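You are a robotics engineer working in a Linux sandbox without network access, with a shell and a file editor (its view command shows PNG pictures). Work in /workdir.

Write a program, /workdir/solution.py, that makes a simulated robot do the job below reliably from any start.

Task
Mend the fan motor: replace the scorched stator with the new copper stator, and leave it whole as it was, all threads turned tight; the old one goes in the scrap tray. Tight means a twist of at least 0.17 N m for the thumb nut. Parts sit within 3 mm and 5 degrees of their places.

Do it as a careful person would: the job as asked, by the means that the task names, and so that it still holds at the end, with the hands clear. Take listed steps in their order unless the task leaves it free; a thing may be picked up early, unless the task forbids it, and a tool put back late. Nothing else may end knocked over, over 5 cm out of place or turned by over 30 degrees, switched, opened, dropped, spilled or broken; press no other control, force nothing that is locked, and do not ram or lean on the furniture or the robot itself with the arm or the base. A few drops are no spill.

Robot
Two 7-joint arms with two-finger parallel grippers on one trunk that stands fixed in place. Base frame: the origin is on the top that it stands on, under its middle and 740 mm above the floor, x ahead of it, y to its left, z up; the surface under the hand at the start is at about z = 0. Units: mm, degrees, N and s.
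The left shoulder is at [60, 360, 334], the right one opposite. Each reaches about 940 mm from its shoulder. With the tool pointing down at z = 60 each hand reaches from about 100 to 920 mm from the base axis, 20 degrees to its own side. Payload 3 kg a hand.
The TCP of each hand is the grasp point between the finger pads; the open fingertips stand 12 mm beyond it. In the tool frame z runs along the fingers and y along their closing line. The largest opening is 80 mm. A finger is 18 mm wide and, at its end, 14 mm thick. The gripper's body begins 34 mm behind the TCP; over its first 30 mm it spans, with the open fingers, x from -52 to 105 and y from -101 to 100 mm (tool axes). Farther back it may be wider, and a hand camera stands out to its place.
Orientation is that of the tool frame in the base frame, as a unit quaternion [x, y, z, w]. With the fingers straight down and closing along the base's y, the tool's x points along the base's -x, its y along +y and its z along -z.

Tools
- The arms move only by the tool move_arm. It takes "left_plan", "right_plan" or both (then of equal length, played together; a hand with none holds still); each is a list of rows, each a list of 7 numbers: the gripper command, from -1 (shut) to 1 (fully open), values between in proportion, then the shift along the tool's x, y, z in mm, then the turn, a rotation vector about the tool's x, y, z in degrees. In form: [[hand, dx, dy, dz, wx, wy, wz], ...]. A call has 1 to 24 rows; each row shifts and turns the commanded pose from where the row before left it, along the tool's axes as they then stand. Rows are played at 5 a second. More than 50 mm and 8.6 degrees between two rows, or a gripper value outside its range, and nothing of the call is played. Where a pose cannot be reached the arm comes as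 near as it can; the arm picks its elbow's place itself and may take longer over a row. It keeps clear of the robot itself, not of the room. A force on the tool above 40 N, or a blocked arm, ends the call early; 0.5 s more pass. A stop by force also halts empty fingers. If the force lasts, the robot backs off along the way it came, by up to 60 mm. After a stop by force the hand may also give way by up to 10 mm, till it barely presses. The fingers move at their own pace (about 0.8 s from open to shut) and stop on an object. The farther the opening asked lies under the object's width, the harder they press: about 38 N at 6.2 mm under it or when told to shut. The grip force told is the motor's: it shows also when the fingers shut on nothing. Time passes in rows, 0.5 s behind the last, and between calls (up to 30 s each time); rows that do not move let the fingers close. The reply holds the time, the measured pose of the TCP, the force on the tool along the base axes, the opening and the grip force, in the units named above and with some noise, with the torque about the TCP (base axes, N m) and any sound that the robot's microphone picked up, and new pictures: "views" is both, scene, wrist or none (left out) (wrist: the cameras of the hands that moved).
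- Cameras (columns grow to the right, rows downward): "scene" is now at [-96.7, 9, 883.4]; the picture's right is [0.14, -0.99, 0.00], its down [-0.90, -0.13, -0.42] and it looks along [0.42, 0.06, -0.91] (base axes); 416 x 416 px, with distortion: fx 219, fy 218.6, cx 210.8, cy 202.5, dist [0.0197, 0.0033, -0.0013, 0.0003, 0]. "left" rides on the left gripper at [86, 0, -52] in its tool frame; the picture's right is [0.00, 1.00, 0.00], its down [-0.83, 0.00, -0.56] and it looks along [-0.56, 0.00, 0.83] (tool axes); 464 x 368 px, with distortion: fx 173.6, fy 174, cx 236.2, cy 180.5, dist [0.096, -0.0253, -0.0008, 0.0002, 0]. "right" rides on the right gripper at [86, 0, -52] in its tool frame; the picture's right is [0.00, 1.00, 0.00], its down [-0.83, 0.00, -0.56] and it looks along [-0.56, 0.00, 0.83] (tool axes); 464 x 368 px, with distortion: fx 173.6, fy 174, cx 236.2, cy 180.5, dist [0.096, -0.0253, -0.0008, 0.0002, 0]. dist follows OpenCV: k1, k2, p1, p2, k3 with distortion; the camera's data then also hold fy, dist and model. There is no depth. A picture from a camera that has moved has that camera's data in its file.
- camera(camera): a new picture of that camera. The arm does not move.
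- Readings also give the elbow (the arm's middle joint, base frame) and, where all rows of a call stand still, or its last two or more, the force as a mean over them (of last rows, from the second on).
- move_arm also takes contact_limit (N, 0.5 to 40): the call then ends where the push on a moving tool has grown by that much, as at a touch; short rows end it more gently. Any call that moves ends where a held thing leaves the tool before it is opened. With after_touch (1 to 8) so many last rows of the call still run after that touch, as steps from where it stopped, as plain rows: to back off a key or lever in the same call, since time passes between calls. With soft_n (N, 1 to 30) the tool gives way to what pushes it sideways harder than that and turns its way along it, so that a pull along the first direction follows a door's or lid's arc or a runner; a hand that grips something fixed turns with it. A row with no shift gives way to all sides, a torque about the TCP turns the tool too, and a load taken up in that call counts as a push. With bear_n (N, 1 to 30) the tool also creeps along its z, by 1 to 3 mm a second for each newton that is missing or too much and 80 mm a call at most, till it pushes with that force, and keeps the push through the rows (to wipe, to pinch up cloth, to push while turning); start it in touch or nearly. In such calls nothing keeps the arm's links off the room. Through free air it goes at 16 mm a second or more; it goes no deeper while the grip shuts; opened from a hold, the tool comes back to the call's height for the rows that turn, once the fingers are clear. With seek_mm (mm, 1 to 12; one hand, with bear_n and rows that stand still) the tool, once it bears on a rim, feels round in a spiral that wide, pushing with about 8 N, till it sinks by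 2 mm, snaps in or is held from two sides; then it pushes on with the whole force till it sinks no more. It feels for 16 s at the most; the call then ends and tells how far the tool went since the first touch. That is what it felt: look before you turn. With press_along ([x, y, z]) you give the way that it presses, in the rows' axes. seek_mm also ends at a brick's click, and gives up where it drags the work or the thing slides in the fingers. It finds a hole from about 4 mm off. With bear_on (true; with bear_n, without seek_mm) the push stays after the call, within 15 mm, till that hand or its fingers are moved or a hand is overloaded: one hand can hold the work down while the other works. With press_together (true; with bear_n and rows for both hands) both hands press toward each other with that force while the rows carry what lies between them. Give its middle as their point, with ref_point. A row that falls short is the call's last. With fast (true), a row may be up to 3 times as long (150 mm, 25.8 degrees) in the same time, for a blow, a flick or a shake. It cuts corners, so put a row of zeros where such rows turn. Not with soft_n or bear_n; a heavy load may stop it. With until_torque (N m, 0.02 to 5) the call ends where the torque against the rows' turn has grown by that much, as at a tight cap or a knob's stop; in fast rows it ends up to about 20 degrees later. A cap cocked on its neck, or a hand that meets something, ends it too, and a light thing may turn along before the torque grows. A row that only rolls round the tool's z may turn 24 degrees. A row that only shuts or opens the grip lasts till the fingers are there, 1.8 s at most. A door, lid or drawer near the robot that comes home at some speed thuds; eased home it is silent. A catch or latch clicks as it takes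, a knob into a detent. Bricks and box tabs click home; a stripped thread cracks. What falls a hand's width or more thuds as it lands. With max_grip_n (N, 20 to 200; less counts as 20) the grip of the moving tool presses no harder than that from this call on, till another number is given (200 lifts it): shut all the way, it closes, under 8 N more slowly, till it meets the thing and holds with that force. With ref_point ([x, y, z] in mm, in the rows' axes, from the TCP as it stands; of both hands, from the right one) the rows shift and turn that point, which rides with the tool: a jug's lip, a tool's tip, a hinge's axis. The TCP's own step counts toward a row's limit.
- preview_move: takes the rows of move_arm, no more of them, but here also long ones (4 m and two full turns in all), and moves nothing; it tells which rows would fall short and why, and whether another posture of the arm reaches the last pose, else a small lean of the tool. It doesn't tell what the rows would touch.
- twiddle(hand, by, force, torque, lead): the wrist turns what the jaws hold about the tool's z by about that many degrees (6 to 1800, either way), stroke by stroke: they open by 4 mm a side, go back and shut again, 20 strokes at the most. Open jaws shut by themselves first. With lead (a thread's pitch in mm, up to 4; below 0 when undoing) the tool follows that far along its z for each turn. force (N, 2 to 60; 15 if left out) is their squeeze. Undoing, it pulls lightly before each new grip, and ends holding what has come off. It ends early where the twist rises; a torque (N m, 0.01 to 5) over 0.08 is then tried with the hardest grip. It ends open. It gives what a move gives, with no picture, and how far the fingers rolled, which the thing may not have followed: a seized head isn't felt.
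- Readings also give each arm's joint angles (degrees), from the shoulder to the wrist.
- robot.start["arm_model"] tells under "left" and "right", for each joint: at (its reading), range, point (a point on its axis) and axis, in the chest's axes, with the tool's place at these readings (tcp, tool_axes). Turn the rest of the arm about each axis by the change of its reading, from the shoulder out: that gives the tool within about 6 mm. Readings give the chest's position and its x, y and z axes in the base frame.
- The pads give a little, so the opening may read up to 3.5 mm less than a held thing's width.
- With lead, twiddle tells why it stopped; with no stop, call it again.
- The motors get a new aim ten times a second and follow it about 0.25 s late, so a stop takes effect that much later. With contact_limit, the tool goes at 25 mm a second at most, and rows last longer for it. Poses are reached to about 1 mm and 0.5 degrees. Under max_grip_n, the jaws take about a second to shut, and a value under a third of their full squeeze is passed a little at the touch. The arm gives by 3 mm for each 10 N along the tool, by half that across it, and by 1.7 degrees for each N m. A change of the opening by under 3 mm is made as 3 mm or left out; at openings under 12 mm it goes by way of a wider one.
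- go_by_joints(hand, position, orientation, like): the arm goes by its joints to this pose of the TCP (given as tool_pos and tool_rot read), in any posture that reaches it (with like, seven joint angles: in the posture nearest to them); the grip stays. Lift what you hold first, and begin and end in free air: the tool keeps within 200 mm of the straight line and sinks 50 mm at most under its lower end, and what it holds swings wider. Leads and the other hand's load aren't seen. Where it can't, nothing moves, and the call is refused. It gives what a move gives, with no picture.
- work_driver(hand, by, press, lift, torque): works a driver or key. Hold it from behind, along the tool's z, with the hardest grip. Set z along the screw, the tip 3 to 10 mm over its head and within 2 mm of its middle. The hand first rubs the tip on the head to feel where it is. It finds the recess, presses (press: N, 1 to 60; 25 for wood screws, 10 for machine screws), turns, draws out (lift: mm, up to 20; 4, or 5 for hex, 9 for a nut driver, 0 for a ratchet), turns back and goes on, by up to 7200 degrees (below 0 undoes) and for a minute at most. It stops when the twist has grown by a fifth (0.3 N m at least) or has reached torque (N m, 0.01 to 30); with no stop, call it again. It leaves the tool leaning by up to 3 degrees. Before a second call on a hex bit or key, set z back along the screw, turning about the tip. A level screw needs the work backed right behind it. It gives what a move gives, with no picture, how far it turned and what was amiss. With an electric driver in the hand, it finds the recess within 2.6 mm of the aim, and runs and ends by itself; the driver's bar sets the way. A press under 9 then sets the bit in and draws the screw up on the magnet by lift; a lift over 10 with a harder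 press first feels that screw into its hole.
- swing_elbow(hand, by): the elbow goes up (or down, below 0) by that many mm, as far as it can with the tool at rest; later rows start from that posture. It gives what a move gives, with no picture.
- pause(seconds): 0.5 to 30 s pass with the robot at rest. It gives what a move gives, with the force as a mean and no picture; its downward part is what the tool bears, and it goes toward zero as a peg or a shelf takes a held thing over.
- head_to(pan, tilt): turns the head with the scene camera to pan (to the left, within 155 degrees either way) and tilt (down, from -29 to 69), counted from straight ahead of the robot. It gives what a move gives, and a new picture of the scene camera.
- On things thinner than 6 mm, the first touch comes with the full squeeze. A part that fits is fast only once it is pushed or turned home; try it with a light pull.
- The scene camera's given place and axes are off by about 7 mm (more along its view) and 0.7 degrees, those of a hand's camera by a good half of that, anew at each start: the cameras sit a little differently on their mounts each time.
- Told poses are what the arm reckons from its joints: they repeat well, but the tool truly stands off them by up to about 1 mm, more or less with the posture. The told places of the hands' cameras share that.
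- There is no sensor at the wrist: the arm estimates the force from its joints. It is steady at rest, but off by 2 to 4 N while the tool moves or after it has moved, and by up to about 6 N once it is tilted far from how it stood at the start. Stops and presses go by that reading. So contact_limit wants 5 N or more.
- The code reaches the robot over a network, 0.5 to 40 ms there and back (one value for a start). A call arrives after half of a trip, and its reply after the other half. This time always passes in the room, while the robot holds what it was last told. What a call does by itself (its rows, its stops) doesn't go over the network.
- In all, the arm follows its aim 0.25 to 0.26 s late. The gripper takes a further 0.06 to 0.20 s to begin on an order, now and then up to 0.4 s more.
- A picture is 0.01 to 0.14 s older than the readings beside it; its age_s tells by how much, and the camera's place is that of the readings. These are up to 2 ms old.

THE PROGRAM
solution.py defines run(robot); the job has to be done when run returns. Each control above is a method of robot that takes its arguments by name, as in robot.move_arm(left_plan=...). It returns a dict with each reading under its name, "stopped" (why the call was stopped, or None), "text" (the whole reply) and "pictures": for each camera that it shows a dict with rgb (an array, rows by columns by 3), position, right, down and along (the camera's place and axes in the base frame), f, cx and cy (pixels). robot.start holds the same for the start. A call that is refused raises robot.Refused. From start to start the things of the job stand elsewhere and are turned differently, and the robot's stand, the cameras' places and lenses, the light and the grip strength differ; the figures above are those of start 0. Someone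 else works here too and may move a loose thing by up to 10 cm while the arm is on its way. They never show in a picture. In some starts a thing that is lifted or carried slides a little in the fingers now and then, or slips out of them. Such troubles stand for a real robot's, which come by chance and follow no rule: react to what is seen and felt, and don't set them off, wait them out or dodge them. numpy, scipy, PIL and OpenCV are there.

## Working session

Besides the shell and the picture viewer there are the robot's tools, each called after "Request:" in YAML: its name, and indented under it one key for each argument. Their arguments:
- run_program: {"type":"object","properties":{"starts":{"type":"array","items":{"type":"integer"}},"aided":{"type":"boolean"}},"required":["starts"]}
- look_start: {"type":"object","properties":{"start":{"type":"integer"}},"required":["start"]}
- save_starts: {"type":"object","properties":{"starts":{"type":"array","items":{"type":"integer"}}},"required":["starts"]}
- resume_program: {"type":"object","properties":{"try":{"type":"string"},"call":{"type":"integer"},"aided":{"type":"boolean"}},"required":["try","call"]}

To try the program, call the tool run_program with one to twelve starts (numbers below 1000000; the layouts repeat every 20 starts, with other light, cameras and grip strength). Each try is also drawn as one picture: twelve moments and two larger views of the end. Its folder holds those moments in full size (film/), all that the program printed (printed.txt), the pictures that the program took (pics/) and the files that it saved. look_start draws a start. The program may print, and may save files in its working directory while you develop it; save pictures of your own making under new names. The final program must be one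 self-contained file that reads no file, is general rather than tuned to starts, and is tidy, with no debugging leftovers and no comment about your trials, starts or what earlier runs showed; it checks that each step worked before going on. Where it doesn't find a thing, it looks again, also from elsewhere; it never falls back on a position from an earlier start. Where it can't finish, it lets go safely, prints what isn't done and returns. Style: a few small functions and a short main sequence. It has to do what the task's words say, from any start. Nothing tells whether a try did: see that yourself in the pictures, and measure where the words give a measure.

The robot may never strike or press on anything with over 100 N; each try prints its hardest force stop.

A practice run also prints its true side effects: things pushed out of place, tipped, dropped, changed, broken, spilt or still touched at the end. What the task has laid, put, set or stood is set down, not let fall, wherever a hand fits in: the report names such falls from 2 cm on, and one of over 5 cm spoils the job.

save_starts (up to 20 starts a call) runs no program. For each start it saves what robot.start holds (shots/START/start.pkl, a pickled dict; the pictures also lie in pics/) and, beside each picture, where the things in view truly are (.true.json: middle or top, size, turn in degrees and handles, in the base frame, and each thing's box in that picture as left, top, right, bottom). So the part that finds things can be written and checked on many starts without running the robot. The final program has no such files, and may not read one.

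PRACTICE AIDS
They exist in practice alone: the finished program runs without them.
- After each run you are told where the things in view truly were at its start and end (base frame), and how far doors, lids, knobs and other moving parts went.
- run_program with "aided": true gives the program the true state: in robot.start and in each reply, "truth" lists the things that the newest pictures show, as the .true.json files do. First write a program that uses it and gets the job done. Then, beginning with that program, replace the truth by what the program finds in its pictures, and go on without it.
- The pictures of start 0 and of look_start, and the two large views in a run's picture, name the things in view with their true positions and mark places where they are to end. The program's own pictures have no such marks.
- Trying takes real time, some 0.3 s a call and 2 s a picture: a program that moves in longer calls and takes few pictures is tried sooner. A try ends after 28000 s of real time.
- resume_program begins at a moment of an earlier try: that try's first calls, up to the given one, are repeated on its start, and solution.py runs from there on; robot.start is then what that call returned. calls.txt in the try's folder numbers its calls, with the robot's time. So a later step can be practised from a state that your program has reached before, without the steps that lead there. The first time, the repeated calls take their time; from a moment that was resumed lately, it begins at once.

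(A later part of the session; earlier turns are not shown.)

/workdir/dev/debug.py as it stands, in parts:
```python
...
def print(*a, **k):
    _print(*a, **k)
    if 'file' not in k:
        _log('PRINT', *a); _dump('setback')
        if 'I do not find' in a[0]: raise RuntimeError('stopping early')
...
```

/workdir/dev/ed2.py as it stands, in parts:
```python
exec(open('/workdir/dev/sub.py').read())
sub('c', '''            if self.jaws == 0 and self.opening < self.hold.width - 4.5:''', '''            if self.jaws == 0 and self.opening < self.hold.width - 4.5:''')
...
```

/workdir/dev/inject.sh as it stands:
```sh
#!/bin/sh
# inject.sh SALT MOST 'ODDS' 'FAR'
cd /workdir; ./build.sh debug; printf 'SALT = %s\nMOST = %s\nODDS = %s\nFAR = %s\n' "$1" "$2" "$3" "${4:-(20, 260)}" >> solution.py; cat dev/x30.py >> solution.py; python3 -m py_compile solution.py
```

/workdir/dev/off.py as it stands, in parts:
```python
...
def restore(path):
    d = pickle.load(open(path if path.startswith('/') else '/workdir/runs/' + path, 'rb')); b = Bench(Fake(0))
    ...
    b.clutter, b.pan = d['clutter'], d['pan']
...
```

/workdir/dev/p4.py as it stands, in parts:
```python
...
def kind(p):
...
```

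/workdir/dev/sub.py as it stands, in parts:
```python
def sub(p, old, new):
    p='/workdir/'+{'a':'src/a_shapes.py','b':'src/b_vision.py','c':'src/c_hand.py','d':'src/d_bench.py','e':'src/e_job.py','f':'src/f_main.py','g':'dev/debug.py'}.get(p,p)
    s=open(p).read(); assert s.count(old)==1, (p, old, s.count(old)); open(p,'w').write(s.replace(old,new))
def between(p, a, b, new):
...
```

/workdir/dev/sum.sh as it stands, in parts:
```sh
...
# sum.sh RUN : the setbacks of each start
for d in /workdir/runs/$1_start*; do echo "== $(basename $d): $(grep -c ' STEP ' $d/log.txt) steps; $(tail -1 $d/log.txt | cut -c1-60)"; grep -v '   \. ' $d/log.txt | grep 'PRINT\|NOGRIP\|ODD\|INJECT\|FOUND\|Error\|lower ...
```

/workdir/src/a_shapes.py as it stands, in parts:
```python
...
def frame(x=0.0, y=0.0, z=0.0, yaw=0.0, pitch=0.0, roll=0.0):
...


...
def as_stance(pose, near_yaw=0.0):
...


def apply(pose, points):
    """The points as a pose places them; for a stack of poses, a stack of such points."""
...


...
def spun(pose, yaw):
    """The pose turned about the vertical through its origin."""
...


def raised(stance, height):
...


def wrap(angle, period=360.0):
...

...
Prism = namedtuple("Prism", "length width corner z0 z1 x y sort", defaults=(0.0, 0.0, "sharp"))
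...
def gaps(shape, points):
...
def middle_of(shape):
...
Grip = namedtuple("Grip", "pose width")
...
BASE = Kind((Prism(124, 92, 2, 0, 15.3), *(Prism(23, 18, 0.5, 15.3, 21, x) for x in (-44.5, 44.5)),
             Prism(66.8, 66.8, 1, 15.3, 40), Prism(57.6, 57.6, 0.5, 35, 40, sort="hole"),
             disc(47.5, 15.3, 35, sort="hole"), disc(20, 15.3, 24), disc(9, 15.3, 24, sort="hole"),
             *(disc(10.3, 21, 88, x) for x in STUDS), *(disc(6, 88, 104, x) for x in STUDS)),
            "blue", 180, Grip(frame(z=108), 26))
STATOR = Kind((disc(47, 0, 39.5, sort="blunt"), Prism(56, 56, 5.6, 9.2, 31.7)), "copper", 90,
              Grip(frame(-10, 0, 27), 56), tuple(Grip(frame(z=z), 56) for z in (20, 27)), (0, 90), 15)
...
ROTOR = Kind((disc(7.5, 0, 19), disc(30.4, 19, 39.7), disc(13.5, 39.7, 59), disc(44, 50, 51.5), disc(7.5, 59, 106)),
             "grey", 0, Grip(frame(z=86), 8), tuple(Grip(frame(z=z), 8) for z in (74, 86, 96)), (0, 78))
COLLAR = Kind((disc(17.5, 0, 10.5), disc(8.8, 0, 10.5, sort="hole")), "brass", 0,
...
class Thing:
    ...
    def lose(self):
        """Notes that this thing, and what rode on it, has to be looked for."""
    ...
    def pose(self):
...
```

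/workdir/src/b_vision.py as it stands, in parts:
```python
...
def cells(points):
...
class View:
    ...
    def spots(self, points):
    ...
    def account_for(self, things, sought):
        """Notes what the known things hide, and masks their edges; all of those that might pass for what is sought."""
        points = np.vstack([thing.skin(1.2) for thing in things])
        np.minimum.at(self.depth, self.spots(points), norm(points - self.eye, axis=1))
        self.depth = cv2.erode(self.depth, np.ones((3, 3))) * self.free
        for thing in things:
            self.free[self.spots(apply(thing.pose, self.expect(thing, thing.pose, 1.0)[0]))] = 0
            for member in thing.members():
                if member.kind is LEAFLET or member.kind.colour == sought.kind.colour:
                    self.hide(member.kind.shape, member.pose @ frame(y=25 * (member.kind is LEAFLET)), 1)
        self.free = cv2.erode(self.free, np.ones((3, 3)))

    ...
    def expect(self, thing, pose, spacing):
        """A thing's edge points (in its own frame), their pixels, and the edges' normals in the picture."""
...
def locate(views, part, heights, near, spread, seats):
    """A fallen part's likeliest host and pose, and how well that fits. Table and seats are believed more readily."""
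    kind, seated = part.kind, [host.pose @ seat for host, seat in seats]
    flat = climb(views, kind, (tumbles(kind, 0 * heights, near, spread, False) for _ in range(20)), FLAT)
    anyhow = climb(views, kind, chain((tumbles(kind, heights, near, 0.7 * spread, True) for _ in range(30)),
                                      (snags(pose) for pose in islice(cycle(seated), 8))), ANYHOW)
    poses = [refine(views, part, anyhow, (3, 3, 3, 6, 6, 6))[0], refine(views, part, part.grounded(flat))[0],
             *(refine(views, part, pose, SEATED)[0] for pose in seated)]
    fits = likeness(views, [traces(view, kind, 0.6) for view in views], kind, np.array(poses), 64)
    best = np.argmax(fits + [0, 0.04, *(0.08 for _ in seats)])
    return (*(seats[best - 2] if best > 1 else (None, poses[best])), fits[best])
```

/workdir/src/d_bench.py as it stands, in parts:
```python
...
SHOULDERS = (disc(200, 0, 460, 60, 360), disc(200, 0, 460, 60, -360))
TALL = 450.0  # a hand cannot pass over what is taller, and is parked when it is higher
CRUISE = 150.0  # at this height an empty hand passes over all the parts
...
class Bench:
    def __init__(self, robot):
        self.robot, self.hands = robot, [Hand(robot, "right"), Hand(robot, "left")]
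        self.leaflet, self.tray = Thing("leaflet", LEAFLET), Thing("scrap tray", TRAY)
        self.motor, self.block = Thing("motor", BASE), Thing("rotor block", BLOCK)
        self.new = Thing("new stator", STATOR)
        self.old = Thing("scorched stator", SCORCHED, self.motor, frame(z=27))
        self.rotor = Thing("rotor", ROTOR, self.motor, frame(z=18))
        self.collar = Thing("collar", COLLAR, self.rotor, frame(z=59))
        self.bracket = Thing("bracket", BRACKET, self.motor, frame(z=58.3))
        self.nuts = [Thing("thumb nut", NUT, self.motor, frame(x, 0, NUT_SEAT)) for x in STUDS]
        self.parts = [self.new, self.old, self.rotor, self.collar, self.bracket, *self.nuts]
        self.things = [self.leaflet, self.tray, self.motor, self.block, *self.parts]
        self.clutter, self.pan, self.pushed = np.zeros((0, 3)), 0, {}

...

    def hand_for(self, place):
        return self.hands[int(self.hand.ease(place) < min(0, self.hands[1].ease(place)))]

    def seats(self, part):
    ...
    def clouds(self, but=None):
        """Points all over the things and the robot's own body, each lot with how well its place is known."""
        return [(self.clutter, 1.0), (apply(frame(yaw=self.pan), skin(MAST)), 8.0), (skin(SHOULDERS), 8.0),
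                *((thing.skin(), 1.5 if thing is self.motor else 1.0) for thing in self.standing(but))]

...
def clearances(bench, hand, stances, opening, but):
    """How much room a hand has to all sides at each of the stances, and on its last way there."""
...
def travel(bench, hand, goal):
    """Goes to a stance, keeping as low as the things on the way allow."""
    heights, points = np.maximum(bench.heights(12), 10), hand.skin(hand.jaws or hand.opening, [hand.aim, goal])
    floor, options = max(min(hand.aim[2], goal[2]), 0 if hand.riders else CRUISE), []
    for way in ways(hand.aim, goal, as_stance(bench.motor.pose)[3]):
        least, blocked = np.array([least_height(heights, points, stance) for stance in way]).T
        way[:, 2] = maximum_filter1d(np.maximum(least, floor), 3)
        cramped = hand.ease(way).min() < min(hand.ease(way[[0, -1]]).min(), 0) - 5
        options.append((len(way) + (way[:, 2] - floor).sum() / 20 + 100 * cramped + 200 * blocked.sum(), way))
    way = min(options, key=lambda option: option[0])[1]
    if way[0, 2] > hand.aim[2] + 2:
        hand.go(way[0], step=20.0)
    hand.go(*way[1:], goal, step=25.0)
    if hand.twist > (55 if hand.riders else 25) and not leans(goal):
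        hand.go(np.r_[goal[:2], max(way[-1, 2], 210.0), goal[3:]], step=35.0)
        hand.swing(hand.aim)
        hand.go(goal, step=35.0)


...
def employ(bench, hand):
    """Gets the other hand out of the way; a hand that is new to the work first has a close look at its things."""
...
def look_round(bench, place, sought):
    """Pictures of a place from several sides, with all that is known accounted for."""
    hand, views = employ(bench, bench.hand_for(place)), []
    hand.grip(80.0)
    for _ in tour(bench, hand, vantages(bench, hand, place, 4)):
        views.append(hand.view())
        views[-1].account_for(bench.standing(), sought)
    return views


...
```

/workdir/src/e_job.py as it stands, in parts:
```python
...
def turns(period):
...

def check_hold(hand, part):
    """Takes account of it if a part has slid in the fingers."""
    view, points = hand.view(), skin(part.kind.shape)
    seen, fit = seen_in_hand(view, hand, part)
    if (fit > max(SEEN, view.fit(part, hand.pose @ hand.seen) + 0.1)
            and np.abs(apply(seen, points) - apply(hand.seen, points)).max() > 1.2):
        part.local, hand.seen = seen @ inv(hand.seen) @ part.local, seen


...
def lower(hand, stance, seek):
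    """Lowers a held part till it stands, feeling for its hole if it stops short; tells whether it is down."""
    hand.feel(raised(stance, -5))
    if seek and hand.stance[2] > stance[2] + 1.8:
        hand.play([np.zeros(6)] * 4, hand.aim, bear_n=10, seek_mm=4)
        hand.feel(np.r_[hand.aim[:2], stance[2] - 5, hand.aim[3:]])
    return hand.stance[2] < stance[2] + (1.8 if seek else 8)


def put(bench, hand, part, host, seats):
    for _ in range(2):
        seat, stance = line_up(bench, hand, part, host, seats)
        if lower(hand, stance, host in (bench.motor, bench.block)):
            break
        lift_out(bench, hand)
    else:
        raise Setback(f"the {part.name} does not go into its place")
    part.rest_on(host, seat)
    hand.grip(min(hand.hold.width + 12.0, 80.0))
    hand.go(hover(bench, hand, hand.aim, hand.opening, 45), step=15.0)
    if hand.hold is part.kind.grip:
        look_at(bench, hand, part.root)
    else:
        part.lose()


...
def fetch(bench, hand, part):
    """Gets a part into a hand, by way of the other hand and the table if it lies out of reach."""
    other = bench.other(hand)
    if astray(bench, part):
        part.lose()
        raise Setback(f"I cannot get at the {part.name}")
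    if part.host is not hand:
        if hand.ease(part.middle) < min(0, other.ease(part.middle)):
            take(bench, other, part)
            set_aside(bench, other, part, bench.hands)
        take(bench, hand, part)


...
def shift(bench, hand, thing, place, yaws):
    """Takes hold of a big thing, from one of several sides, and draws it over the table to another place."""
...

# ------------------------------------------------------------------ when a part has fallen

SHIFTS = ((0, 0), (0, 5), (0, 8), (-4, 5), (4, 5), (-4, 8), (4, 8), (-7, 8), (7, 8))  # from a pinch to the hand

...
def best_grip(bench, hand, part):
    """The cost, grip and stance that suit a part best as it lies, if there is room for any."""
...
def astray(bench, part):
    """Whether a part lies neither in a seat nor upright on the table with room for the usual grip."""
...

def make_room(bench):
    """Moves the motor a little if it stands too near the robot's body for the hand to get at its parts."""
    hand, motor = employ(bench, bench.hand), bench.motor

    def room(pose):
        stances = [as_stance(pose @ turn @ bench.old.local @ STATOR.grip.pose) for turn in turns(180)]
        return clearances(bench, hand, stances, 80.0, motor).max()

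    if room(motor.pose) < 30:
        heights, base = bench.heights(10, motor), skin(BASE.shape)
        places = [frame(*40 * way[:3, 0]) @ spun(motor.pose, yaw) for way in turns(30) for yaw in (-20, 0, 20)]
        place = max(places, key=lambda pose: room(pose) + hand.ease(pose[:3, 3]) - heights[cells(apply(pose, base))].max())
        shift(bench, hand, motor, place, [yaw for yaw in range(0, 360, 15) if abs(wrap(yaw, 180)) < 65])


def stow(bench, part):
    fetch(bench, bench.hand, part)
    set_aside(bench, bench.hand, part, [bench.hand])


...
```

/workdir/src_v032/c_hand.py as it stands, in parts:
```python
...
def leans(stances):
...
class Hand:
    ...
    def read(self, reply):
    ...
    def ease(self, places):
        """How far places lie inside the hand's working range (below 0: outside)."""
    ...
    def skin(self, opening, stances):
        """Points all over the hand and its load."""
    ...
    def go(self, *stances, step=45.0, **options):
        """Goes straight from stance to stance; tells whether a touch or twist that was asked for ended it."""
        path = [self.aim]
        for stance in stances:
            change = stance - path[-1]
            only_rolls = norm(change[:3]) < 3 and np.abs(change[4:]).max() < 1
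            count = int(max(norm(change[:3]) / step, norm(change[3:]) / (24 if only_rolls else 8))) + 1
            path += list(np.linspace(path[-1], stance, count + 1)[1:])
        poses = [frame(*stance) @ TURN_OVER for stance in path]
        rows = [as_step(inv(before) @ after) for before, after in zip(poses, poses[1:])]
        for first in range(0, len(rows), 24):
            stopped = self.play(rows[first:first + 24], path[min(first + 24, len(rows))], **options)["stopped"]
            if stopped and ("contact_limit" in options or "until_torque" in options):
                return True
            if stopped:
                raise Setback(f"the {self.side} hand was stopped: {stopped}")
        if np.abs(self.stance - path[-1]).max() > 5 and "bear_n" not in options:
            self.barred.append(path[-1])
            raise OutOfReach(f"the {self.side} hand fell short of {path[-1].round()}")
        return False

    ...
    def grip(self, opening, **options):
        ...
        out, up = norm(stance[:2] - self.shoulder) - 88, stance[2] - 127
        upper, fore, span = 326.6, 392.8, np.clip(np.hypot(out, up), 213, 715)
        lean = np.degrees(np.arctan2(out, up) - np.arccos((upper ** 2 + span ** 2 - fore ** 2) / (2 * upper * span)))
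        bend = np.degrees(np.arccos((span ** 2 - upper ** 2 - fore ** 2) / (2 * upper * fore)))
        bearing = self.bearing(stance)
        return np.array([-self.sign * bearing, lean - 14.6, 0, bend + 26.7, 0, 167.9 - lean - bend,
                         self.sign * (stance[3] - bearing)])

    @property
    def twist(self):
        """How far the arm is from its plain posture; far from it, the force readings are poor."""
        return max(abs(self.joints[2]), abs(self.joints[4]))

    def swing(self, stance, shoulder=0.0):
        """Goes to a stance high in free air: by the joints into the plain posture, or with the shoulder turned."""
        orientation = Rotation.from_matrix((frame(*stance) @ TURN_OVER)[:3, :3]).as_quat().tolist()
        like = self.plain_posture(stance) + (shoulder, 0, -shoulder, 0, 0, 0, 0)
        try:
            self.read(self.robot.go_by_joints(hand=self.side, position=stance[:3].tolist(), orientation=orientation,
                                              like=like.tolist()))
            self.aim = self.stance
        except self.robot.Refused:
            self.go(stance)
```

```bash
cd /workdir && python3 - <<'E'
exec(open('dev/sub.py').read())
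sub('d', '''TALL = 450.0''', '''BOUNDS = (Prism(70, 1400, 1, 0, 460, 685), Prism(800, 40, 1, 0, 460, 330, 680))  # the hands keep this side of the walls
TALL = 450.0''')
sub('d', '''(skin(SHOULDERS), 8.0),''', '''(skin(SHOULDERS + BOUNDS), 8.0),''')
sub('d', '''    def hand_for(self, place):
        return self.hands[int(self.hand.ease(place) < min(0, self.hands[1].ease(place)))]
''', '''    def hand_for(self, place, margin=0):
        return self.hands[int(self.hand.ease(place) < min(margin, self.hands[1].ease(place)))]
''')
sub('d', 'employ(bench, bench.hand_for(place)), []', 'employ(bench, bench.hand_for(place, 60)), []')
sub('c', '''            if stopped:
                raise Setback''', '''            if stopped:
                self.barred.append(path[-1])
                self.go(path[max(np.argmin(norm(path - self.aim, axis=1)) - 2, 0)], contact_limit=30)
                raise Setback''')
between('c', '    @property\n    def twist', '    def swing', '')
open('src/c_hand.py', 'a').write('''
    def unwind(self, most):
        """Rises and swings the arm into its plain posture, if it has twisted too far from it to move and feel well."""
        if max(abs(self.joints[2]), abs(self.joints[4])) > most:
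            above = raised(self.aim, max(220 - self.aim[2], 0))
            with suppress(OutOfReach):
                self.go(above, step=35.0)
            self.swing(np.r_[above[:4], 0, 0])
''')
sub('d', '''    heights, points = np.maximum(bench.heights(12), 10), hand.skin''', '''    hand.unwind(55)
    heights, points = np.maximum(bench.heights(12), 10), hand.skin''')
sub('d', '''    if hand.twist > (55 if hand.riders else 25) and not leans(goal):
        hand.go(np.r_[goal[:2], max(way[-1, 2], 210.0), goal[3:]], step=35.0)
        hand.swing(hand.aim)
        hand.go(goal, step=35.0)
''', '''    if not leans(goal) and hand.unwind(55 if hand.riders else 25):
        hand.go(np.r_[goal[:2], hand.aim[2], goal[3:]], goal, step=35.0)
''')
sub('c', '''        """Rises and swings the arm into its plain posture, if it has twisted too far from it to move and feel well."""
        if max(abs(self.joints[2]), abs(self.joints[4])) > most:
''', '''        """Tells whether the arm was twisted too far to move and feel well; if so, rises into the plain posture."""
        twisted = max(abs(self.joints[2]), abs(self.joints[4])) > most
        if twisted:
''')
open('src/c_hand.py', 'a').write('        return twisted\n')
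sub('e', '''            check_hold(hand, part)
''', '''            if hand.hold is part.kind.grip:
                check_hold(hand, part)
''')
sub('e', '(1.8 if seek else 8)', '(1.8 if seek else 14)')
sub('b', '''        for thing in things:
            self.free[self.spots(apply(thing.pose, self.expect(thing, thing.pose, 1.0)[0]))] = 0
''', '''        for thing in things:
            if sought.kind.colour != "brass":
                self.free[self.spots(apply(thing.pose, self.expect(thing, thing.pose, 1.0)[0]))] = 0
''')
sub('a', '''tuple(Grip(frame(z=z), 8) for z in (74, 86, 96)), (0, 78))''', '''(Grip(frame(z=29), 30), *(Grip(frame(z=z), 8) for z in (6, 74, 86, 96))), (0, 78))''')
between('e', 'def make_room(', 'def stow(', '''def make_room(bench):
    """Moves the motor a little if it stands too near the robot's body for the hand to get at its parts."""
    hand = employ(bench, bench.hand)

    def room(pose):
        stances = [as_stance(pose @ turn @ bench.old.local @ STATOR.grip.pose) for turn in turns(180)]
        return clearances(bench, hand, stances, 80.0, bench.motor).max()

    if room(bench.motor.pose) < 30:
        budge(bench, lambda pose: room(pose) + hand.ease(pose[:3, 3]))


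''')
sub('e', '''

# ------------------------------------------------------------------ when a part has fallen''', '''

def budge(bench, merit):
    """Shifts the motor, by its bracket, to that free place near its first one which has most merit."""
    motor, base, heights = bench.motor, skin(BASE.shape), bench.heights(10, bench.motor)
    home = bench.home = motor.pose if bench.home is None else bench.home
    places = [frame(*40 * way[:3, 0]) @ spun(home, yaw) for way in turns(30) for yaw in (-20, 0, 20)]
    place = max(places, key=lambda pose: merit(pose) - heights[cells(apply(pose, base))].max()
                + min(bench.hand.ease(pose[:3, 3]), 0))
    shift(bench, bench.hand, motor, place, [yaw for yaw in range(0, 360, 15) if abs(wrap(yaw, 180)) < 65])


# ------------------------------------------------------------------ when a part has fallen''')
sub('d', '''self.clutter, self.pan, self.pushed = np.zeros((0, 3)), 0, {}''', '''self.clutter, self.pan, self.pushed, self.home = np.zeros((0, 3)), 0, {}, None''')
sub('e', '''    if astray(bench, part):
        part.lose()
''', '''    if astray(bench, part):
        if bench.bracket.host is bench.motor and norm((part.middle - bench.motor.middle)[:2]) < 110:
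            budge(bench, lambda pose: gaps(BASE.shape, apply(inv(pose), part.middle)))
        part.lose()
''')
E
cat > /tmp/t8.py <<'E'
exec(open('/workdir/dev/off.py').read())
b, d = restore('033_start17/nogrip_0510.pkl'); t = time.time(); c = best_grip(b, b.hand, b.rotor); print(c and (c[0], c[1].width, c[2]), time.time() - t)
t = time.time(); b.heights(12); print(time.time() - t, len(skin(SHOULDERS + BOUNDS)))
E
python3 /tmp/t8.py; export OMP_NUM_THREADS=1 OPENBLAS_NUM_THREADS=1; time python3 dev/t50.py 'thumb nut,collar' 8 033
```

```text
(np.float64(86.48037177603295), 8, array([374. , 147.8,  16.2,  93.2,  28.4,  -0.9])) 3.6545252799987793
0.013148069381713867 110706
033_start11/loc70_0128       thumb nut v4 fit 0.91 -      tilt   0 | true tilt   0 z   7 err [ 0.7  0.7 -1.3] off 8  21s
033_start12/loc70_0222       thumb nut v4 fit 0.87 -      tilt   0 | true tilt   0 z   7 err [ 0.2  2.  -1.2] off 27  22s
033_start13/loc70_0120       thumb nut v4 fit 0.61 -      tilt  90 | true tilt  90 z  11 err [-0.4 -0.9 -1.4] off 43  22s
033_start14/loc70_0255       collar    v4 fit 0.55 rotor  tilt  75 | true tilt  78 z  23 err [-0.6  0.6  1. ] off 11  23s
033_start17/loc70_0246       collar    v4 fit 0.63 rotor  tilt 112 | true tilt 116 z  10 err [-0.3 -0.6  3. ] off 31  21s
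033_start17/loc70_0285       collar    v4 fit 0.57 rotor  tilt  78 | true tilt  79 z  27 err [-0.1 -1.3  0.1] off 30  22s
033_start17/loc70_0337       collar    v4 fit 0.65 rotor  tilt   0 | true tilt   0 z  66 err [-0.2 -0.6  0.4] off 1  21s
033_start17/loc70_0510       collar    v4 fit 0.63 rotor  tilt  77 | true tilt  78 z  26 err [-0.6  0.8 -0.5] off 23  20s
033_start19/loc70_0253       thumb nut v4 fit 0.81 -      tilt   0 | true tilt   0 z   7 err [-0.7 -1.5 -1.2] off 2  19s
033_start19/loc70_0281       thumb nut v4 fit 0.92 -      tilt   0 | true tilt   0 z   7 err [-0.1 -0.7 -1.6] off 0  20s
033_start19/loc70_0394       thumb nut v4 fit 0.55 -      tilt   0 | true tilt   0 z   7 err [-0.4 -1.  -1. ] off 37  20s
033_start19/loc70_0501       collar    v4 fit 0.64 -      tilt 116 | true tilt  51 z  42 err [-2.  -1.  -2.3] off 10  20s
033_start2/loc70_0190        thumb nut v4 fit 0.86 -      tilt 180 | true tilt 180 z   7 err [-1.8 -0.7 -1. ] off 45  20s
033_start2/loc70_0232        thumb nut v4 fit 0.89 -      tilt 180 | true tilt 180 z   7 err [-1.2 -0.1 -0.9] off 0  21s
033_start2/loc70_0305        thumb nut v4 fit 0.92 -      tilt   0 | true tilt   0 z   7 err [-2.1 -0.5 -1. ] off 20  20s
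033_start4/loc70_0361        collar    v4 fit 0.66 rotor  tilt   0 | true tilt   0 z  82 err [0.5 0.7 0.8] off 1  21s
033_start4/loc70_0530        thumb nut v4 fit 0.78 -      tilt   0 | true tilt   0 z   7 err [ 0.5 -0.5 -1.6] off 32  20s
033_start4/loc70_0568        thumb nut v4 fit 0.91 -      tilt   0 | true tilt   0 z   7 err [ 0.4 -0.9 -1.5] off 4  20s
033_start14/loc70_0294       collar    v4 fit 0.20 -      tilt  10 | true tilt  78 z  23 err [-166.3  -72.9   40.8] off 186  21s
033_start14/loc70_0360       collar    v4 fit 0.16 -      tilt  90 | absent  21s
033_start14/loc70_0406       collar    v4 fit 0.38 rotor  tilt  75 | true tilt  78 z  23 err [-0.6  0.6  1. ] off 222  23s
033_start14/loc70_0472       collar    v4 fit 0.05 rotor  tilt  75 | absent  24s
033_start14/loc70_0516       collar    v4 fit 0.00 rotor  tilt  75 | absent  24s
033_start19/loc70_0637       collar    v4 fit 0.07 rotor  tilt  49 | true tilt  51 z  42 err [0.1 3.6 6. ] off 247  24s
033_start19/loc70_0736       collar    v4 fit 0.24 -      tilt  53 | true tilt  51 z  42 err [ 206.7 -518.6   -6.9] off 458  22s
033_start19/loc70_0790       collar    v4 fit 0.20 rotor  tilt  49 | absent  22s
real	4m39.495s
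user	8m43.325s
sys	0m24.130s
```

```bash
cd /workdir && python3 - <<'E'
exec(open('dev/sub.py').read())
sub('b', '''    best = np.argmax(fits + [0, 0.04, *(0.08 for _ in seats)])
''', '''    apart = [norm(apply(pose, middle_of(kind.shape)) - apply(anyhow, middle_of(kind.shape))) for pose in seated]
    best = np.argmax(fits + [0, 0.04, *(0.3 if distance < 4 else 0.08 for distance in apart)])
''')
E
dev/inject.sh 2 3 "{'thumb nut':0.3,'bracket':0.5,'rotor':0.7,'scorched stator':0.3,'new stator':0.3}"
```

```text
1699 solution.py
```

Request:
run_program:
  starts: [2,11,12,13,14,15,17,19]
  aided: true

```text
start 2: the program ran to its end; ended at 2516 s after 1114 calls; force stops 0; side effects: none; picture: runs/034_start2/film.png
truly, at the start (base frame, mm): motor base middle [329.0, 26.0, 52.0], turned -60.0 degrees; copper stator middle [203.0, -127.0, 20.0], turned 124.0 degrees; bearing bracket middle [329.0, 26.0, 82.0], turned -60.0 degrees; thumb nut middle [305.0, 67.0, 101.0], turned -60.0 degrees; thumb nut middle [353.0, -16.0, 101.0], turned -60.0 degrees; scorched stator middle [329.0, 26.0, 47.0], turned -60.0 degrees; scrap top [240.0, -270.0, 4.0], turned -90.0 degrees; fan motor leaflet middle [526.0, -65.0, 133.0], turned -87.0 degrees; rotor block middle [310.0, 170.0, 10.0], turned -90.0 degrees; primary coil middle [290.0, -505.0, 14.0], turned -90.0 degrees; iron yoke middle [380.0, -640.0, 12.0], turned -90.0 degrees
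truly, at the end (base frame, mm): motor base middle [327.0, 24.0, 52.0], turned -61.0 degrees; copper stator middle [327.0, 23.0, 47.0], turned 119.0 degrees; rotor middle [327.0, 23.0, 71.0], turned -118.0 degrees; bearing bracket middle [326.0, 24.0, 82.0], turned -62.0 degrees; thumb nut middle [304.0, 66.0, 101.0], turned -18.0 degrees; thumb nut middle [350.0, -19.0, 101.0], turned 5.0 degrees; scorched stator middle [239.0, -270.0, 24.0], turned -120.0 degrees; scrap top [240.0, -270.0, 4.0], turned -90.0 degrees
Trying again: the thumb nut slipped out of the fingers.
Trying again: the bracket slipped out of the fingers.
Trying again: the rotor slipped out of the fingers.
Trying again: the collar is not where it was.

start 11: the program ran to its end; ended at 1570 s after 808 calls; force stops 0; side effects: none; picture: runs/034_start11/film.png
truly, at the start (base frame, mm): motor base middle [310.0, 105.0, 52.0], turned -103.0 degrees; copper stator middle [184.0, -38.0, 20.0], turned 23.0 degrees; bearing bracket middle [310.0, 105.0, 82.0], turned -103.0 degrees; thumb nut middle [321.0, 152.0, 101.0], turned -103.0 degrees; thumb nut middle [300.0, 58.0, 101.0], turned -103.0 degrees; scorched stator middle [310.0, 105.0, 47.0], turned -103.0 degrees; scrap top [153.0, 123.0, 4.0], turned 8.0 degrees; fan motor leaflet middle [529.0, 166.0, 133.0], turned -93.0 degrees; rotor block middle [310.0, 320.0, 10.0], turned -90.0 degrees
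truly, at the end (base frame, mm): motor base middle [311.0, 105.0, 52.0], turned -103.0 degrees; copper stator middle [311.0, 105.0, 47.0], turned 77.0 degrees; rotor middle [311.0, 105.0, 71.0], turned -96.0 degrees; bearing bracket middle [311.0, 105.0, 82.0], turned -104.0 degrees; thumb nut middle [322.0, 152.0, 101.0], turned -102.0 degrees; thumb nut middle [300.0, 58.0, 101.0], turned 57.0 degrees; scorched stator middle [152.0, 122.0, 24.0], turned -112.0 degrees; scrap top [153.0, 123.0, 4.0], turned 8.0 degrees
Trying again: the thumb nut slipped out of the fingers.
Trying again: the bracket slipped out of the fingers.
Trying again: the rotor slipped out of the fingers.

start 12: the program ran to its end; ended at 1438 s after 752 calls; force stops 0; side effects: none; picture: runs/034_start12/film.png
truly, at the start (base frame, mm): motor base middle [357.0, 27.0, 52.0], turned -81.0 degrees; copper stator middle [137.0, 230.0, 20.0], turned -144.0 degrees; rotor middle [357.0, 27.0, 71.0], turned -81.0 degrees; bearing bracket middle [357.0, 27.0, 82.0], turned -81.0 degrees; thumb nut middle [350.0, 75.0, 101.0], turned -81.0 degrees; thumb nut middle [364.0, -20.0, 101.0], turned -81.0 degrees; scorched stator middle [357.0, 27.0, 47.0], turned -81.0 degrees; scrap top [290.0, -170.0, 4.0], turned -90.0 degrees; fan motor leaflet middle [614.0, 145.0, 133.0], turned -92.0 degrees; rotor block middle [360.0, 270.0, 10.0], turned -90.0 degrees; primary coil middle [340.0, -405.0, 14.0], turned -90.0 degrees; scrap tray middle [290.0, -170.0, 11.0], turned -90.0 degrees; fibre spacer middle [342.0, -498.0, 20.0], turned -90.0 degrees; iron yoke middle [430.0, -540.0, 12.0], turned -90.0 degrees; primary coil middle [250.0, -405.0, 14.0], turned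 -90.0 degrees
truly, at the end (base frame, mm): motor base middle [356.0, 22.0, 52.0], turned -82.0 degrees; copper stator middle [356.0, 22.0, 47.0], turned -173.0 degrees; rotor middle [356.0, 22.0, 71.0], turned 23.0 degrees; bearing bracket middle [356.0, 22.0, 82.0], turned -82.0 degrees; thumb nut middle [349.0, 69.0, 101.0], turned -124.0 degrees; thumb nut middle [362.0, -26.0, 101.0], turned 83.0 degrees; scorched stator middle [291.0, -171.0, 24.0], turned -75.0 degrees; scrap top [290.0, -170.0, 4.0], turned -90.0 degrees
Trying again: the thumb nut slipped out of the fingers.
Trying again: the rotor slipped out of the fingers.
solution.py:1647: UserWarning: Gimbal lock detected. Setting third angle to zero since it is not possible to uniquely determine all angles.
  if after: after(r, *a, **k)

start 13: the program ran to its end; ended at 1800 s after 897 calls; force stops 0; side effects: none; picture: runs/034_start13/film.png
truly, at the start (base frame, mm): motor base middle [247.0, 115.0, 52.0], turned -148.0 degrees; copper stator middle [142.0, -125.0, 20.0], turned -147.0 degrees; bearing bracket middle [247.0, 115.0, 82.0], turned -148.0 degrees; scorched stator middle [247.0, 115.0, 47.0], turned -148.0 degrees; scrap top [296.0, -106.0, 4.0], turned 174.0 degrees; fan motor leaflet middle [570.0, 83.0, 133.0], turned -78.0 degrees; rotor block middle [360.0, 270.0, 10.0], turned -90.0 degrees; scrap tray middle [296.0, -106.0, 11.0], turned 174.0 degrees
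truly, at the end (base frame, mm): motor base middle [249.0, 111.0, 52.0], turned -150.0 degrees; copper stator middle [249.0, 111.0, 47.0], turned 120.0 degrees; rotor middle [249.0, 111.0, 71.0], turned -150.0 degrees; bearing bracket middle [248.0, 111.0, 82.0], turned -150.0 degrees; thumb nut middle [291.0, 135.0, 101.0], turned 119.0 degrees; thumb nut middle [208.0, 87.0, 101.0], turned 21.0 degrees; scorched stator middle [296.0, -108.0, 24.0], turned -141.0 degrees; scrap top [296.0, -106.0, 4.0], turned 174.0 degrees
Trying again: the thumb nut slipped out of the fingers.
Trying again: the thumb nut is not where it was.
Trying again: the thumb nut slipped out of the fingers.
solution.py:1647: UserWarning: Gimbal lock detected. Setting third angle to zero since it is not possible to uniquely determine all angles.
  if after: after(r, *a, **k)
Trying again: the bracket slipped out of the fingers.

start 14: the program ran to its end; ended at 1438 s after 687 calls; force stops 0; side effects: none; picture: runs/034_start14/film.png
truly, at the start (base frame, mm): motor base middle [154.0, 110.0, 52.0], turned -64.0 degrees; copper stator middle [295.0, -182.0, 20.0], turned 55.0 degrees; bearing bracket middle [154.0, 110.0, 82.0], turned -64.0 degrees; thumb nut middle [134.0, 153.0, 101.0], turned -64.0 degrees; thumb nut middle [175.0, 67.0, 101.0], turned -64.0 degrees; scorched stator middle [154.0, 110.0, 47.0], turned -64.0 degrees; scrap top [149.0, -122.0, 4.0], turned -115.0 degrees; fan motor leaflet middle [554.0, 96.0, 133.0], turned -89.0 degrees; rotor block middle [360.0, 170.0, 10.0], turned -90.0 degrees
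truly, at the end (base frame, mm): motor base middle [154.0, 110.0, 52.0], turned -64.0 degrees; copper stator middle [154.0, 110.0, 47.0], turned 115.0 degrees; rotor middle [154.0, 110.0, 71.0], turned 178.0 degrees; thrust collar middle [154.0, 110.0, 82.0], turned 170.0 degrees; bearing bracket middle [315.0, 348.0, 20.0], turned -150.0 degrees; thumb nut middle [316.0, 85.0, 7.0], turned 137.0 degrees; thumb nut middle [308.0, 21.0, 7.0], turned 128.0 degrees; scorched stator middle [149.0, -121.0, 24.0], turned -160.0 degrees; scrap top [149.0, -122.0, 4.0], turned -115.0 degrees
Trying again: the rotor slipped out of the fingers.
Trying again: the scorched stator is not where it was.
Trying again: the bracket slipped out of the fingers.
Trying again: the right hand has no room at [317. 348.].
Trying again: the right hand has no room at [317. 348.].
Trying again: the right hand has no room at [317. 348.].
Giving up: the right hand has no room at [317. 348.]. Not done: fit the bracket; screw a thumb nut on tight; screw a thumb nut on tight.

start 15: the program ran to its end; ended at 820 s after 403 calls; force stops 0; side effects: mo shield is still touched; picture: runs/034_start15/film.png
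truly, at the start (base frame, mm): motor base middle [200.0, 91.0, 52.0], turned -140.0 degrees; copper stator middle [416.0, 62.0, 20.0], turned 101.0 degrees; bearing bracket middle [200.0, 91.0, 82.0], turned -140.0 degrees; thumb nut middle [237.0, 122.0, 101.0], turned -140.0 degrees; thumb nut middle [163.0, 60.0, 101.0], turned -140.0 degrees; scorched stator middle [200.0, 91.0, 47.0], turned -140.0 degrees; scrap top [283.0, -85.0, 4.0], turned 21.0 degrees; fan motor leaflet middle [582.0, 53.0, 133.0], turned -95.0 degrees
truly, at the end (base frame, mm): motor base middle [200.0, 90.0, 52.0], turned -140.0 degrees; copper stator middle [416.0, 62.0, 20.0], turned 101.0 degrees; rotor middle [200.0, 90.0, 71.0], turned -140.0 degrees; thrust collar middle [200.0, 90.0, 82.0], turned -140.0 degrees; bearing bracket middle [139.0, 252.0, 21.0], turned -117.0 degrees; thumb nut middle [345.0, 28.0, 7.0], turned -22.0 degrees; thumb nut middle [385.0, -24.0, 7.0], turned -83.0 degrees; scorched stator middle [200.0, 90.0, 47.0], turned -140.0 degrees; scrap top [283.0, -85.0, 4.0], turned 21.0 degrees
Trying again: the thumb nut slipped out of the fingers.
Trying again: the thumb nut slipped out of the fingers.
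Trying again: the bracket slipped out of the fingers.
Trying again: the right hand has no room at [316. 344.].
Trying again: the right hand has no room at [316. 344.].
Trying again: the right hand has no room at [316. 344.].
Giving up: the right hand has no room at [316. 344.]. Not done: take the bracket off; stand the rotor in its block; scrap the scorched stator; fit the new stator; fit the rotor; fit the collar; fit the bracket; screw a thumb nut on tight; screw a thumb nut on tight.

start 17: the program ran to its end; ended at 2227 s after 996 calls; force stops 0; side effects: none; picture: runs/034_start17/film.png
truly, at the start (base frame, mm): motor base middle [317.0, 25.0, 52.0], turned -149.0 degrees; copper stator middle [161.0, -116.0, 20.0], turned -32.0 degrees; bearing bracket middle [317.0, 25.0, 82.0], turned -149.0 degrees; thumb nut middle [358.0, 50.0, 101.0], turned -149.0 degrees; thumb nut middle [276.0, 0.0, 101.0], turned -149.0 degrees; scorched stator middle [317.0, 25.0, 47.0], turned -149.0 degrees; scrap top [290.0, -170.0, 4.0], turned -90.0 degrees; fan motor leaflet middle [588.0, 162.0, 133.0], turned -97.0 degrees; primary coil middle [340.0, -405.0, 14.0], turned -90.0 degrees; iron yoke middle [430.0, -540.0, 12.0], turned -90.0 degrees; rotor block middle [360.0, 270.0, 10.0], turned -90.0 degrees; fibre spacer middle [342.0, -498.0, 20.0], turned -90.0 degrees
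truly, at the end (base frame, mm): motor base middle [319.0, 22.0, 52.0], turned -149.0 degrees; copper stator middle [318.0, 23.0, 47.0], turned 31.0 degrees; rotor middle [318.0, 23.0, 71.0], turned -132.0 degrees; thrust collar middle [318.0, 22.0, 82.0], turned -110.0 degrees; bearing bracket middle [318.0, 23.0, 82.0], turned -149.0 degrees; thumb nut middle [360.0, 47.0, 101.0], turned 91.0 degrees; thumb nut middle [277.0, -2.0, 101.0], turned 154.0 degrees; scorched stator middle [292.0, -169.0, 24.0], turned -150.0 degrees; scrap top [290.0, -170.0, 4.0], turned -90.0 degrees
Trying again: the rotor slipped out of the fingers.
Trying again: the collar slipped out of the fingers.
Trying again: the bracket slipped out of the fingers.
Trying again: the right hand was stopped: stopped in row 11 (right hand): the arm was blocked (arm near the robot's body); the commanded pose is now the measured one.
Trying again: the bracket slipped out of the fingers.

start 19: the program ran to its end; ended at 450 s after 391 calls; force stops 0; side effects: none; picture: runs/034_start19/film.png
truly, at the start (base frame, mm): motor base middle [47.0, 167.0, 52.0], turned -19.0 degrees; copper stator middle [144.0, 1.0, 20.0], turned -136.0 degrees; bearing bracket middle [47.0, 167.0, 82.0], turned -19.0 degrees; thumb nut middle [2.0, 183.0, 101.0], turned -19.0 degrees; thumb nut middle [92.0, 152.0, 101.0], turned -19.0 degrees; scorched stator middle [47.0, 167.0, 47.0], turned -19.0 degrees; scrap top [240.0, -120.0, 4.0], turned -90.0 degrees; fan motor leaflet middle [502.0, 158.0, 133.0], turned -88.0 degrees; rotor block middle [310.0, 320.0, 10.0], turned -90.0 degrees
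truly, at the end (base frame, mm): motor base middle [45.0, 127.0, 52.0], turned 9.0 degrees; copper stator middle [144.0, 1.0, 20.0], turned -136.0 degrees; rotor middle [46.0, 127.0, 71.0], turned 9.0 degrees; bearing bracket middle [45.0, 127.0, 83.0], turned 10.0 degrees; thumb nut middle [-2.0, 119.0, 106.0], turned -45.0 degrees; thumb nut middle [93.0, 134.0, 101.0], turned 10.0 degrees; scorched stator middle [45.0, 127.0, 47.0], turned 9.0 degrees; scrap top [240.0, -120.0, 4.0], turned -90.0 degrees
Trying again: the thumb nut does not come off.
Trying again: there is no room to turn the nut.
Trying again: there is no room to turn the nut.
Trying again: there is no room to turn the nut.
Giving up: there is no room to turn the nut. Not done: take a thumb nut off; take a thumb nut off; take the bracket off; stand the rotor in its block; scrap the scorched stator; fit the new stator; fit the rotor; fit the collar; fit the bracket; screw a thumb nut on tight; screw a thumb nut on tight.
```

```bash
cd /workdir; for s in 14 15 17 19 2; do echo "== $s"; grep -v '   \. ' runs/034_start$s/log.txt | grep 'PRINT\|NOGRIP\|ODD\|INJECT\|FOUND\|Error\|lower False' | sed -e 's/  */ /g' -e 's/, / /g' -e 's/PRINT Trying again: /! /' -e 's/\.0\b//g' -e 's/Not done.*//' | cut -c1-130 | tail -22; done; grep -h "leant\|struck" runs/034_*/log.txt | sed -e 's/.*\(the [a-z ]*leant on[^N]*N\).*/\1/' | head
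```

```text
== 14
 408.5 #241 FOUND rotor None [1 175 20] tilt 77 fit 0.45 err [-0.4 1.3 -2.6] yaw 0 tilt 78
 458.4 #250 FOUND collar rotor [3 186 22] tilt 77 fit 0.56 err [-0.1 0.3 -1.2] yaw 0 tilt 78
 497.8 #258 ODD rotor 30 [286 178 19 194 -2 8] o 29 rest 78
 535 #281 FOUND rotor None [256 109 21] tilt 78 fit 0.42 err [-0.8 0.1 -1.1] yaw 0 tilt 78
 587 #290 FOUND collar rotor [267 110 23] tilt 78 fit 0.58 err [-1.2 -0.1 0.2] yaw 0 tilt 78
 628.4 #298 ODD rotor 8 [378 -100 37 121 -18 -0] o 7.2 rest 0
 672.6 #324 FOUND rotor rotor block [36 219 55] tilt 0 fit 0.39 err [-0.3 -1.9 0. ] yaw 0 tilt 0
 733.1 #339 FOUND collar rotor [36 219 69] tilt 0 fit 0.68 err [-0.3 -0.9 3. ] yaw 0 tilt 0
 881.1 #410 ! the scorched stator is not where it was.
 951.4 #433 FOUND scorched stator None [298 114 18] tilt 0 fit 0.79 err [-0.8 0.1 -1.1] yaw 0.4 tilt 0
1143.5 #543 INJECT bracket
1152.2 #548 ! the bracket slipped out of the fingers.
1230.8 #576 FOUND bracket None [-85 70 19] tilt 90 fit 0.53 err [-0.5 0.4 -0.2] yaw -0.5 tilt 90
1267.1 #583 ODD bracket 8 [204 196 20 251 -5 -0] o 8.1 rest 84
1307 #610 FOUND bracket None [-145 248 18] tilt 90 fit 0.51 err [-0.3 -0.1 -1.2] yaw 0.2 tilt 90
1345.3 #621 ODD bracket 8 [310 317 18 195 -5 -0] o 8.1 rest 84
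1378.6 #641 FOUND bracket None [-143 248 17] tilt 83 fit 0.55 err [-0. -1.7 -2.3] yaw 0.1 tilt 90
1420.1 #649 ODD bracket 26 [329 323 24 120 -19 0] o 25.5 rest 6
1421.8 #657 ! the right hand has no room at [317. 348.].
1421.8 #663 ! the right hand has no room at [317. 348.].
1421.8 #669 ! the right hand has no room at [317. 348.].
1421.8 #675 PRINT Giving up: the right hand has no room at [317. 348.]. 
== 15
 178.4 #93 INJECT thumb nut
 185.4 #98 ! the thumb nut slipped out of the fingers.
 238.7 #119 FOUND thumb nut None [-56 42 23] tilt 8 fit 0.87 err [-0.5 -0.1 -1.6] yaw 0 tilt 0
 278.8 #126 ODD thumb nut 23 [277 86 31 130 -28 2] o 22.8 rest 0
 325.8 #152 FOUND thumb nut None [-245 -63 5] tilt 0 fit 0.91 err [ 0.1 -0.7 -1.5] yaw 0 tilt 0
 372.2 #168 ! the thumb nut slipped out of the fingers.
 469.4 #204 FOUND thumb nut None [-238 -41 5] tilt 0 fit 0.91 err [ 0.1 -0.2 -1.3] yaw 0 tilt 0
 669.3 #318 INJECT bracket
 676.2 #323 ! the bracket slipped out of the fingers.
 759.9 #353 FOUND bracket None [-65 -161 18] tilt 90 fit 0.44 err [ 5.5 -3. -4.5] yaw 0.1 tilt 107
 801.7 #360 ODD bracket 26 [171 241 21 150 -25 -0] o 25 rest 6
 803.4 #369 ! the right hand has no room at [316. 344.].
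 803.4 #376 ! the right hand has no room at [316. 344.].
 803.4 #383 ! the right hand has no room at [316. 344.].
 803.4 #390 PRINT Giving up: the right hand has no room at [316. 344.]. 
== 17
 622.6 #301 FOUND rotor rotor block [-166 -186 55] tilt 0 fit 0.45 err [-0.9 0.1 0.4] yaw 0 tilt 0
 622.6 #301 NOGRIP collar
 664.1 #308 ODD collar 17.5 [492 249 17 180 35 0] o 9.6 rest 0
 767 #346 FOUND collar None [-44 259 7] tilt 90 fit 0.66 err [-0.8 -0.6 -0.9] yaw 0 tilt 90
 807.7 #353 ODD collar 17.5 [491 -169 15 74 10 -1] o 16 rest 66
 907.5 #392 FOUND collar None [-45 255 7] tilt 90 fit 0.62 err [-0.5 -0.8 -0.5] yaw 0 tilt 90
 953 #400 ODD collar 17.5 [487 -164 16 -64 -15 0] o 16 rest 24
 965.2 #407 ! the collar slipped out of the fingers.
1106.8 #448 FOUND collar None [-15 204 4] tilt 0 fit 0.80 err [-0.8 -0.9 -1.4] yaw 0 tilt 180
1426.8 #624 INJECT bracket
1435 #629 ! the bracket slipped out of the fingers.
1511.1 #653 FOUND bracket None [-42 -167 25] tilt 180 fit 0.54 err [-0.3 -0.8 0.4] yaw -0.4 tilt 178
1550.2 #658 ! the right hand was stopped: stopped in row 11 (right hand): the arm was blocked (arm near the robot's body); the com
1579.4 #670 ODD bracket 8 [281 164 48 38 55 -0] o 8 rest 96
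1623 #694 FOUND bracket None [-8 321 19] tilt 90 fit 0.57 err [-0.6 0. -0.6] yaw -0.2 tilt 90
1663.2 #702 ODD bracket 8 [510 -271 19 45 -0 -0] o 8 rest 84
1699.8 #723 FOUND bracket None [-10 319 19] tilt 90 fit 0.48 err [-1.1 -1.1 -0.5] yaw -0.1 tilt 90
1738.4 #731 ODD bracket 26 [478 -219 22 135 45 -0] o 25.6 rest 0
1744.4 #737 ! the bracket slipped out of the fingers.
1822.2 #765 FOUND bracket None [-12 355 19] tilt 90 fit 0.51 err [-0.4 -0. -0.7] yaw -0.5 tilt 90
1858.7 #773 ODD bracket 26 [498 -248 22 136 45 -0] o 25.6 rest 0
1899.2 #795 FOUND bracket None [-10 321 24] tilt 0 fit 0.80 err [-0.4 -1.2 -0.5] yaw 0.2 tilt 0
== 19
 400.2 #370 ! the thumb nut does not come off.
 423.3 #380 ! there is no room to turn the nut.
 430.8 #383 ! there is no room to turn the nut.
 438.1 #386 ! there is no room to turn the nut.
 445.4 #389 PRINT Giving up: there is no room to turn the nut. 
== 2
 459.4 #224 FOUND thumb nut None [43 -110 6] tilt 0 fit 0.88 err [-0.9 -0.2 -0.8] yaw 0 tilt 0
 547.3 #262 INJECT bracket
 553.4 #267 ! the bracket slipped out of the fingers.
 638.3 #294 FOUND bracket None [-28 -122 19] tilt 90 fit 0.56 err [-1.4 -0.3 -0.2] yaw -0.3 tilt 90
 684 #303 ODD bracket 8 [212 -42 20 30 0 -0] o 8 rest 84
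 752.3 #336 FOUND bracket None [-156 244 18] tilt 90 fit 0.56 err [-1.8 0. -1.9] yaw -0.4 tilt 90
 816 #352 ODD bracket 8 [494 285 18 120 5 0] o 8 rest 84
 874.7 #382 FOUND bracket None [-156 244 18] tilt 90 fit 0.53 err [-1.3 -0.4 -1.1] yaw 0.2 tilt 90
 935.9 #395 ODD bracket 26 [434 274 23 194 45 -0] o 25.6 rest 0
1003 #427 FOUND bracket None [-155 243 24] tilt 0 fit 0.84 err [-1.9 -0.1 -0.6] yaw -0.5 tilt 0
1101.5 #469 INJECT rotor
1107 #474 ! the rotor slipped out of the fingers.
1324.6 #544 FOUND rotor None [-207 251 21] tilt 78 fit 0.43 err [-1.6 0.6 -0.9] yaw 0 tilt 78
1486.2 #581 FOUND collar None [-126 -95 4] tilt 0 fit 0.62 err [-2.2 -0.6 -0.7] yaw 0 tilt 0
1532.6 #601 ODD rotor 8 [482 352 40 212 27 -0] o 7.2 rest 78
1576.8 #627 FOUND rotor None [-254 122 21] tilt 78 fit 0.46 err [-0.8 -0.8 -1.2] yaw 0 tilt 79
1620.1 #636 ODD rotor 8 [316 279 38 105 -18 -0] o 7 rest 0
1664.5 #665 FOUND rotor rotor block [-136 55 55] tilt 0 fit 0.41 err [-1.6 -0.3 0.3] yaw 0 tilt 0
1704.8 #672 ODD collar 17.5 [185 85 15 138 5 0] o 16.4 rest 0
1795.6 #708 FOUND collar None [149 -66 3] tilt 0 fit 0.81 err [-1.4 -0.8 -1.8] yaw 0 tilt 0
2012.8 #833 ! the collar is not where it was.
2130.4 #869 FOUND collar None [57 -79 3] tilt 0 fit 0.80 err [-1.6 -0.6 -1.5] yaw 0 tilt 0
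```

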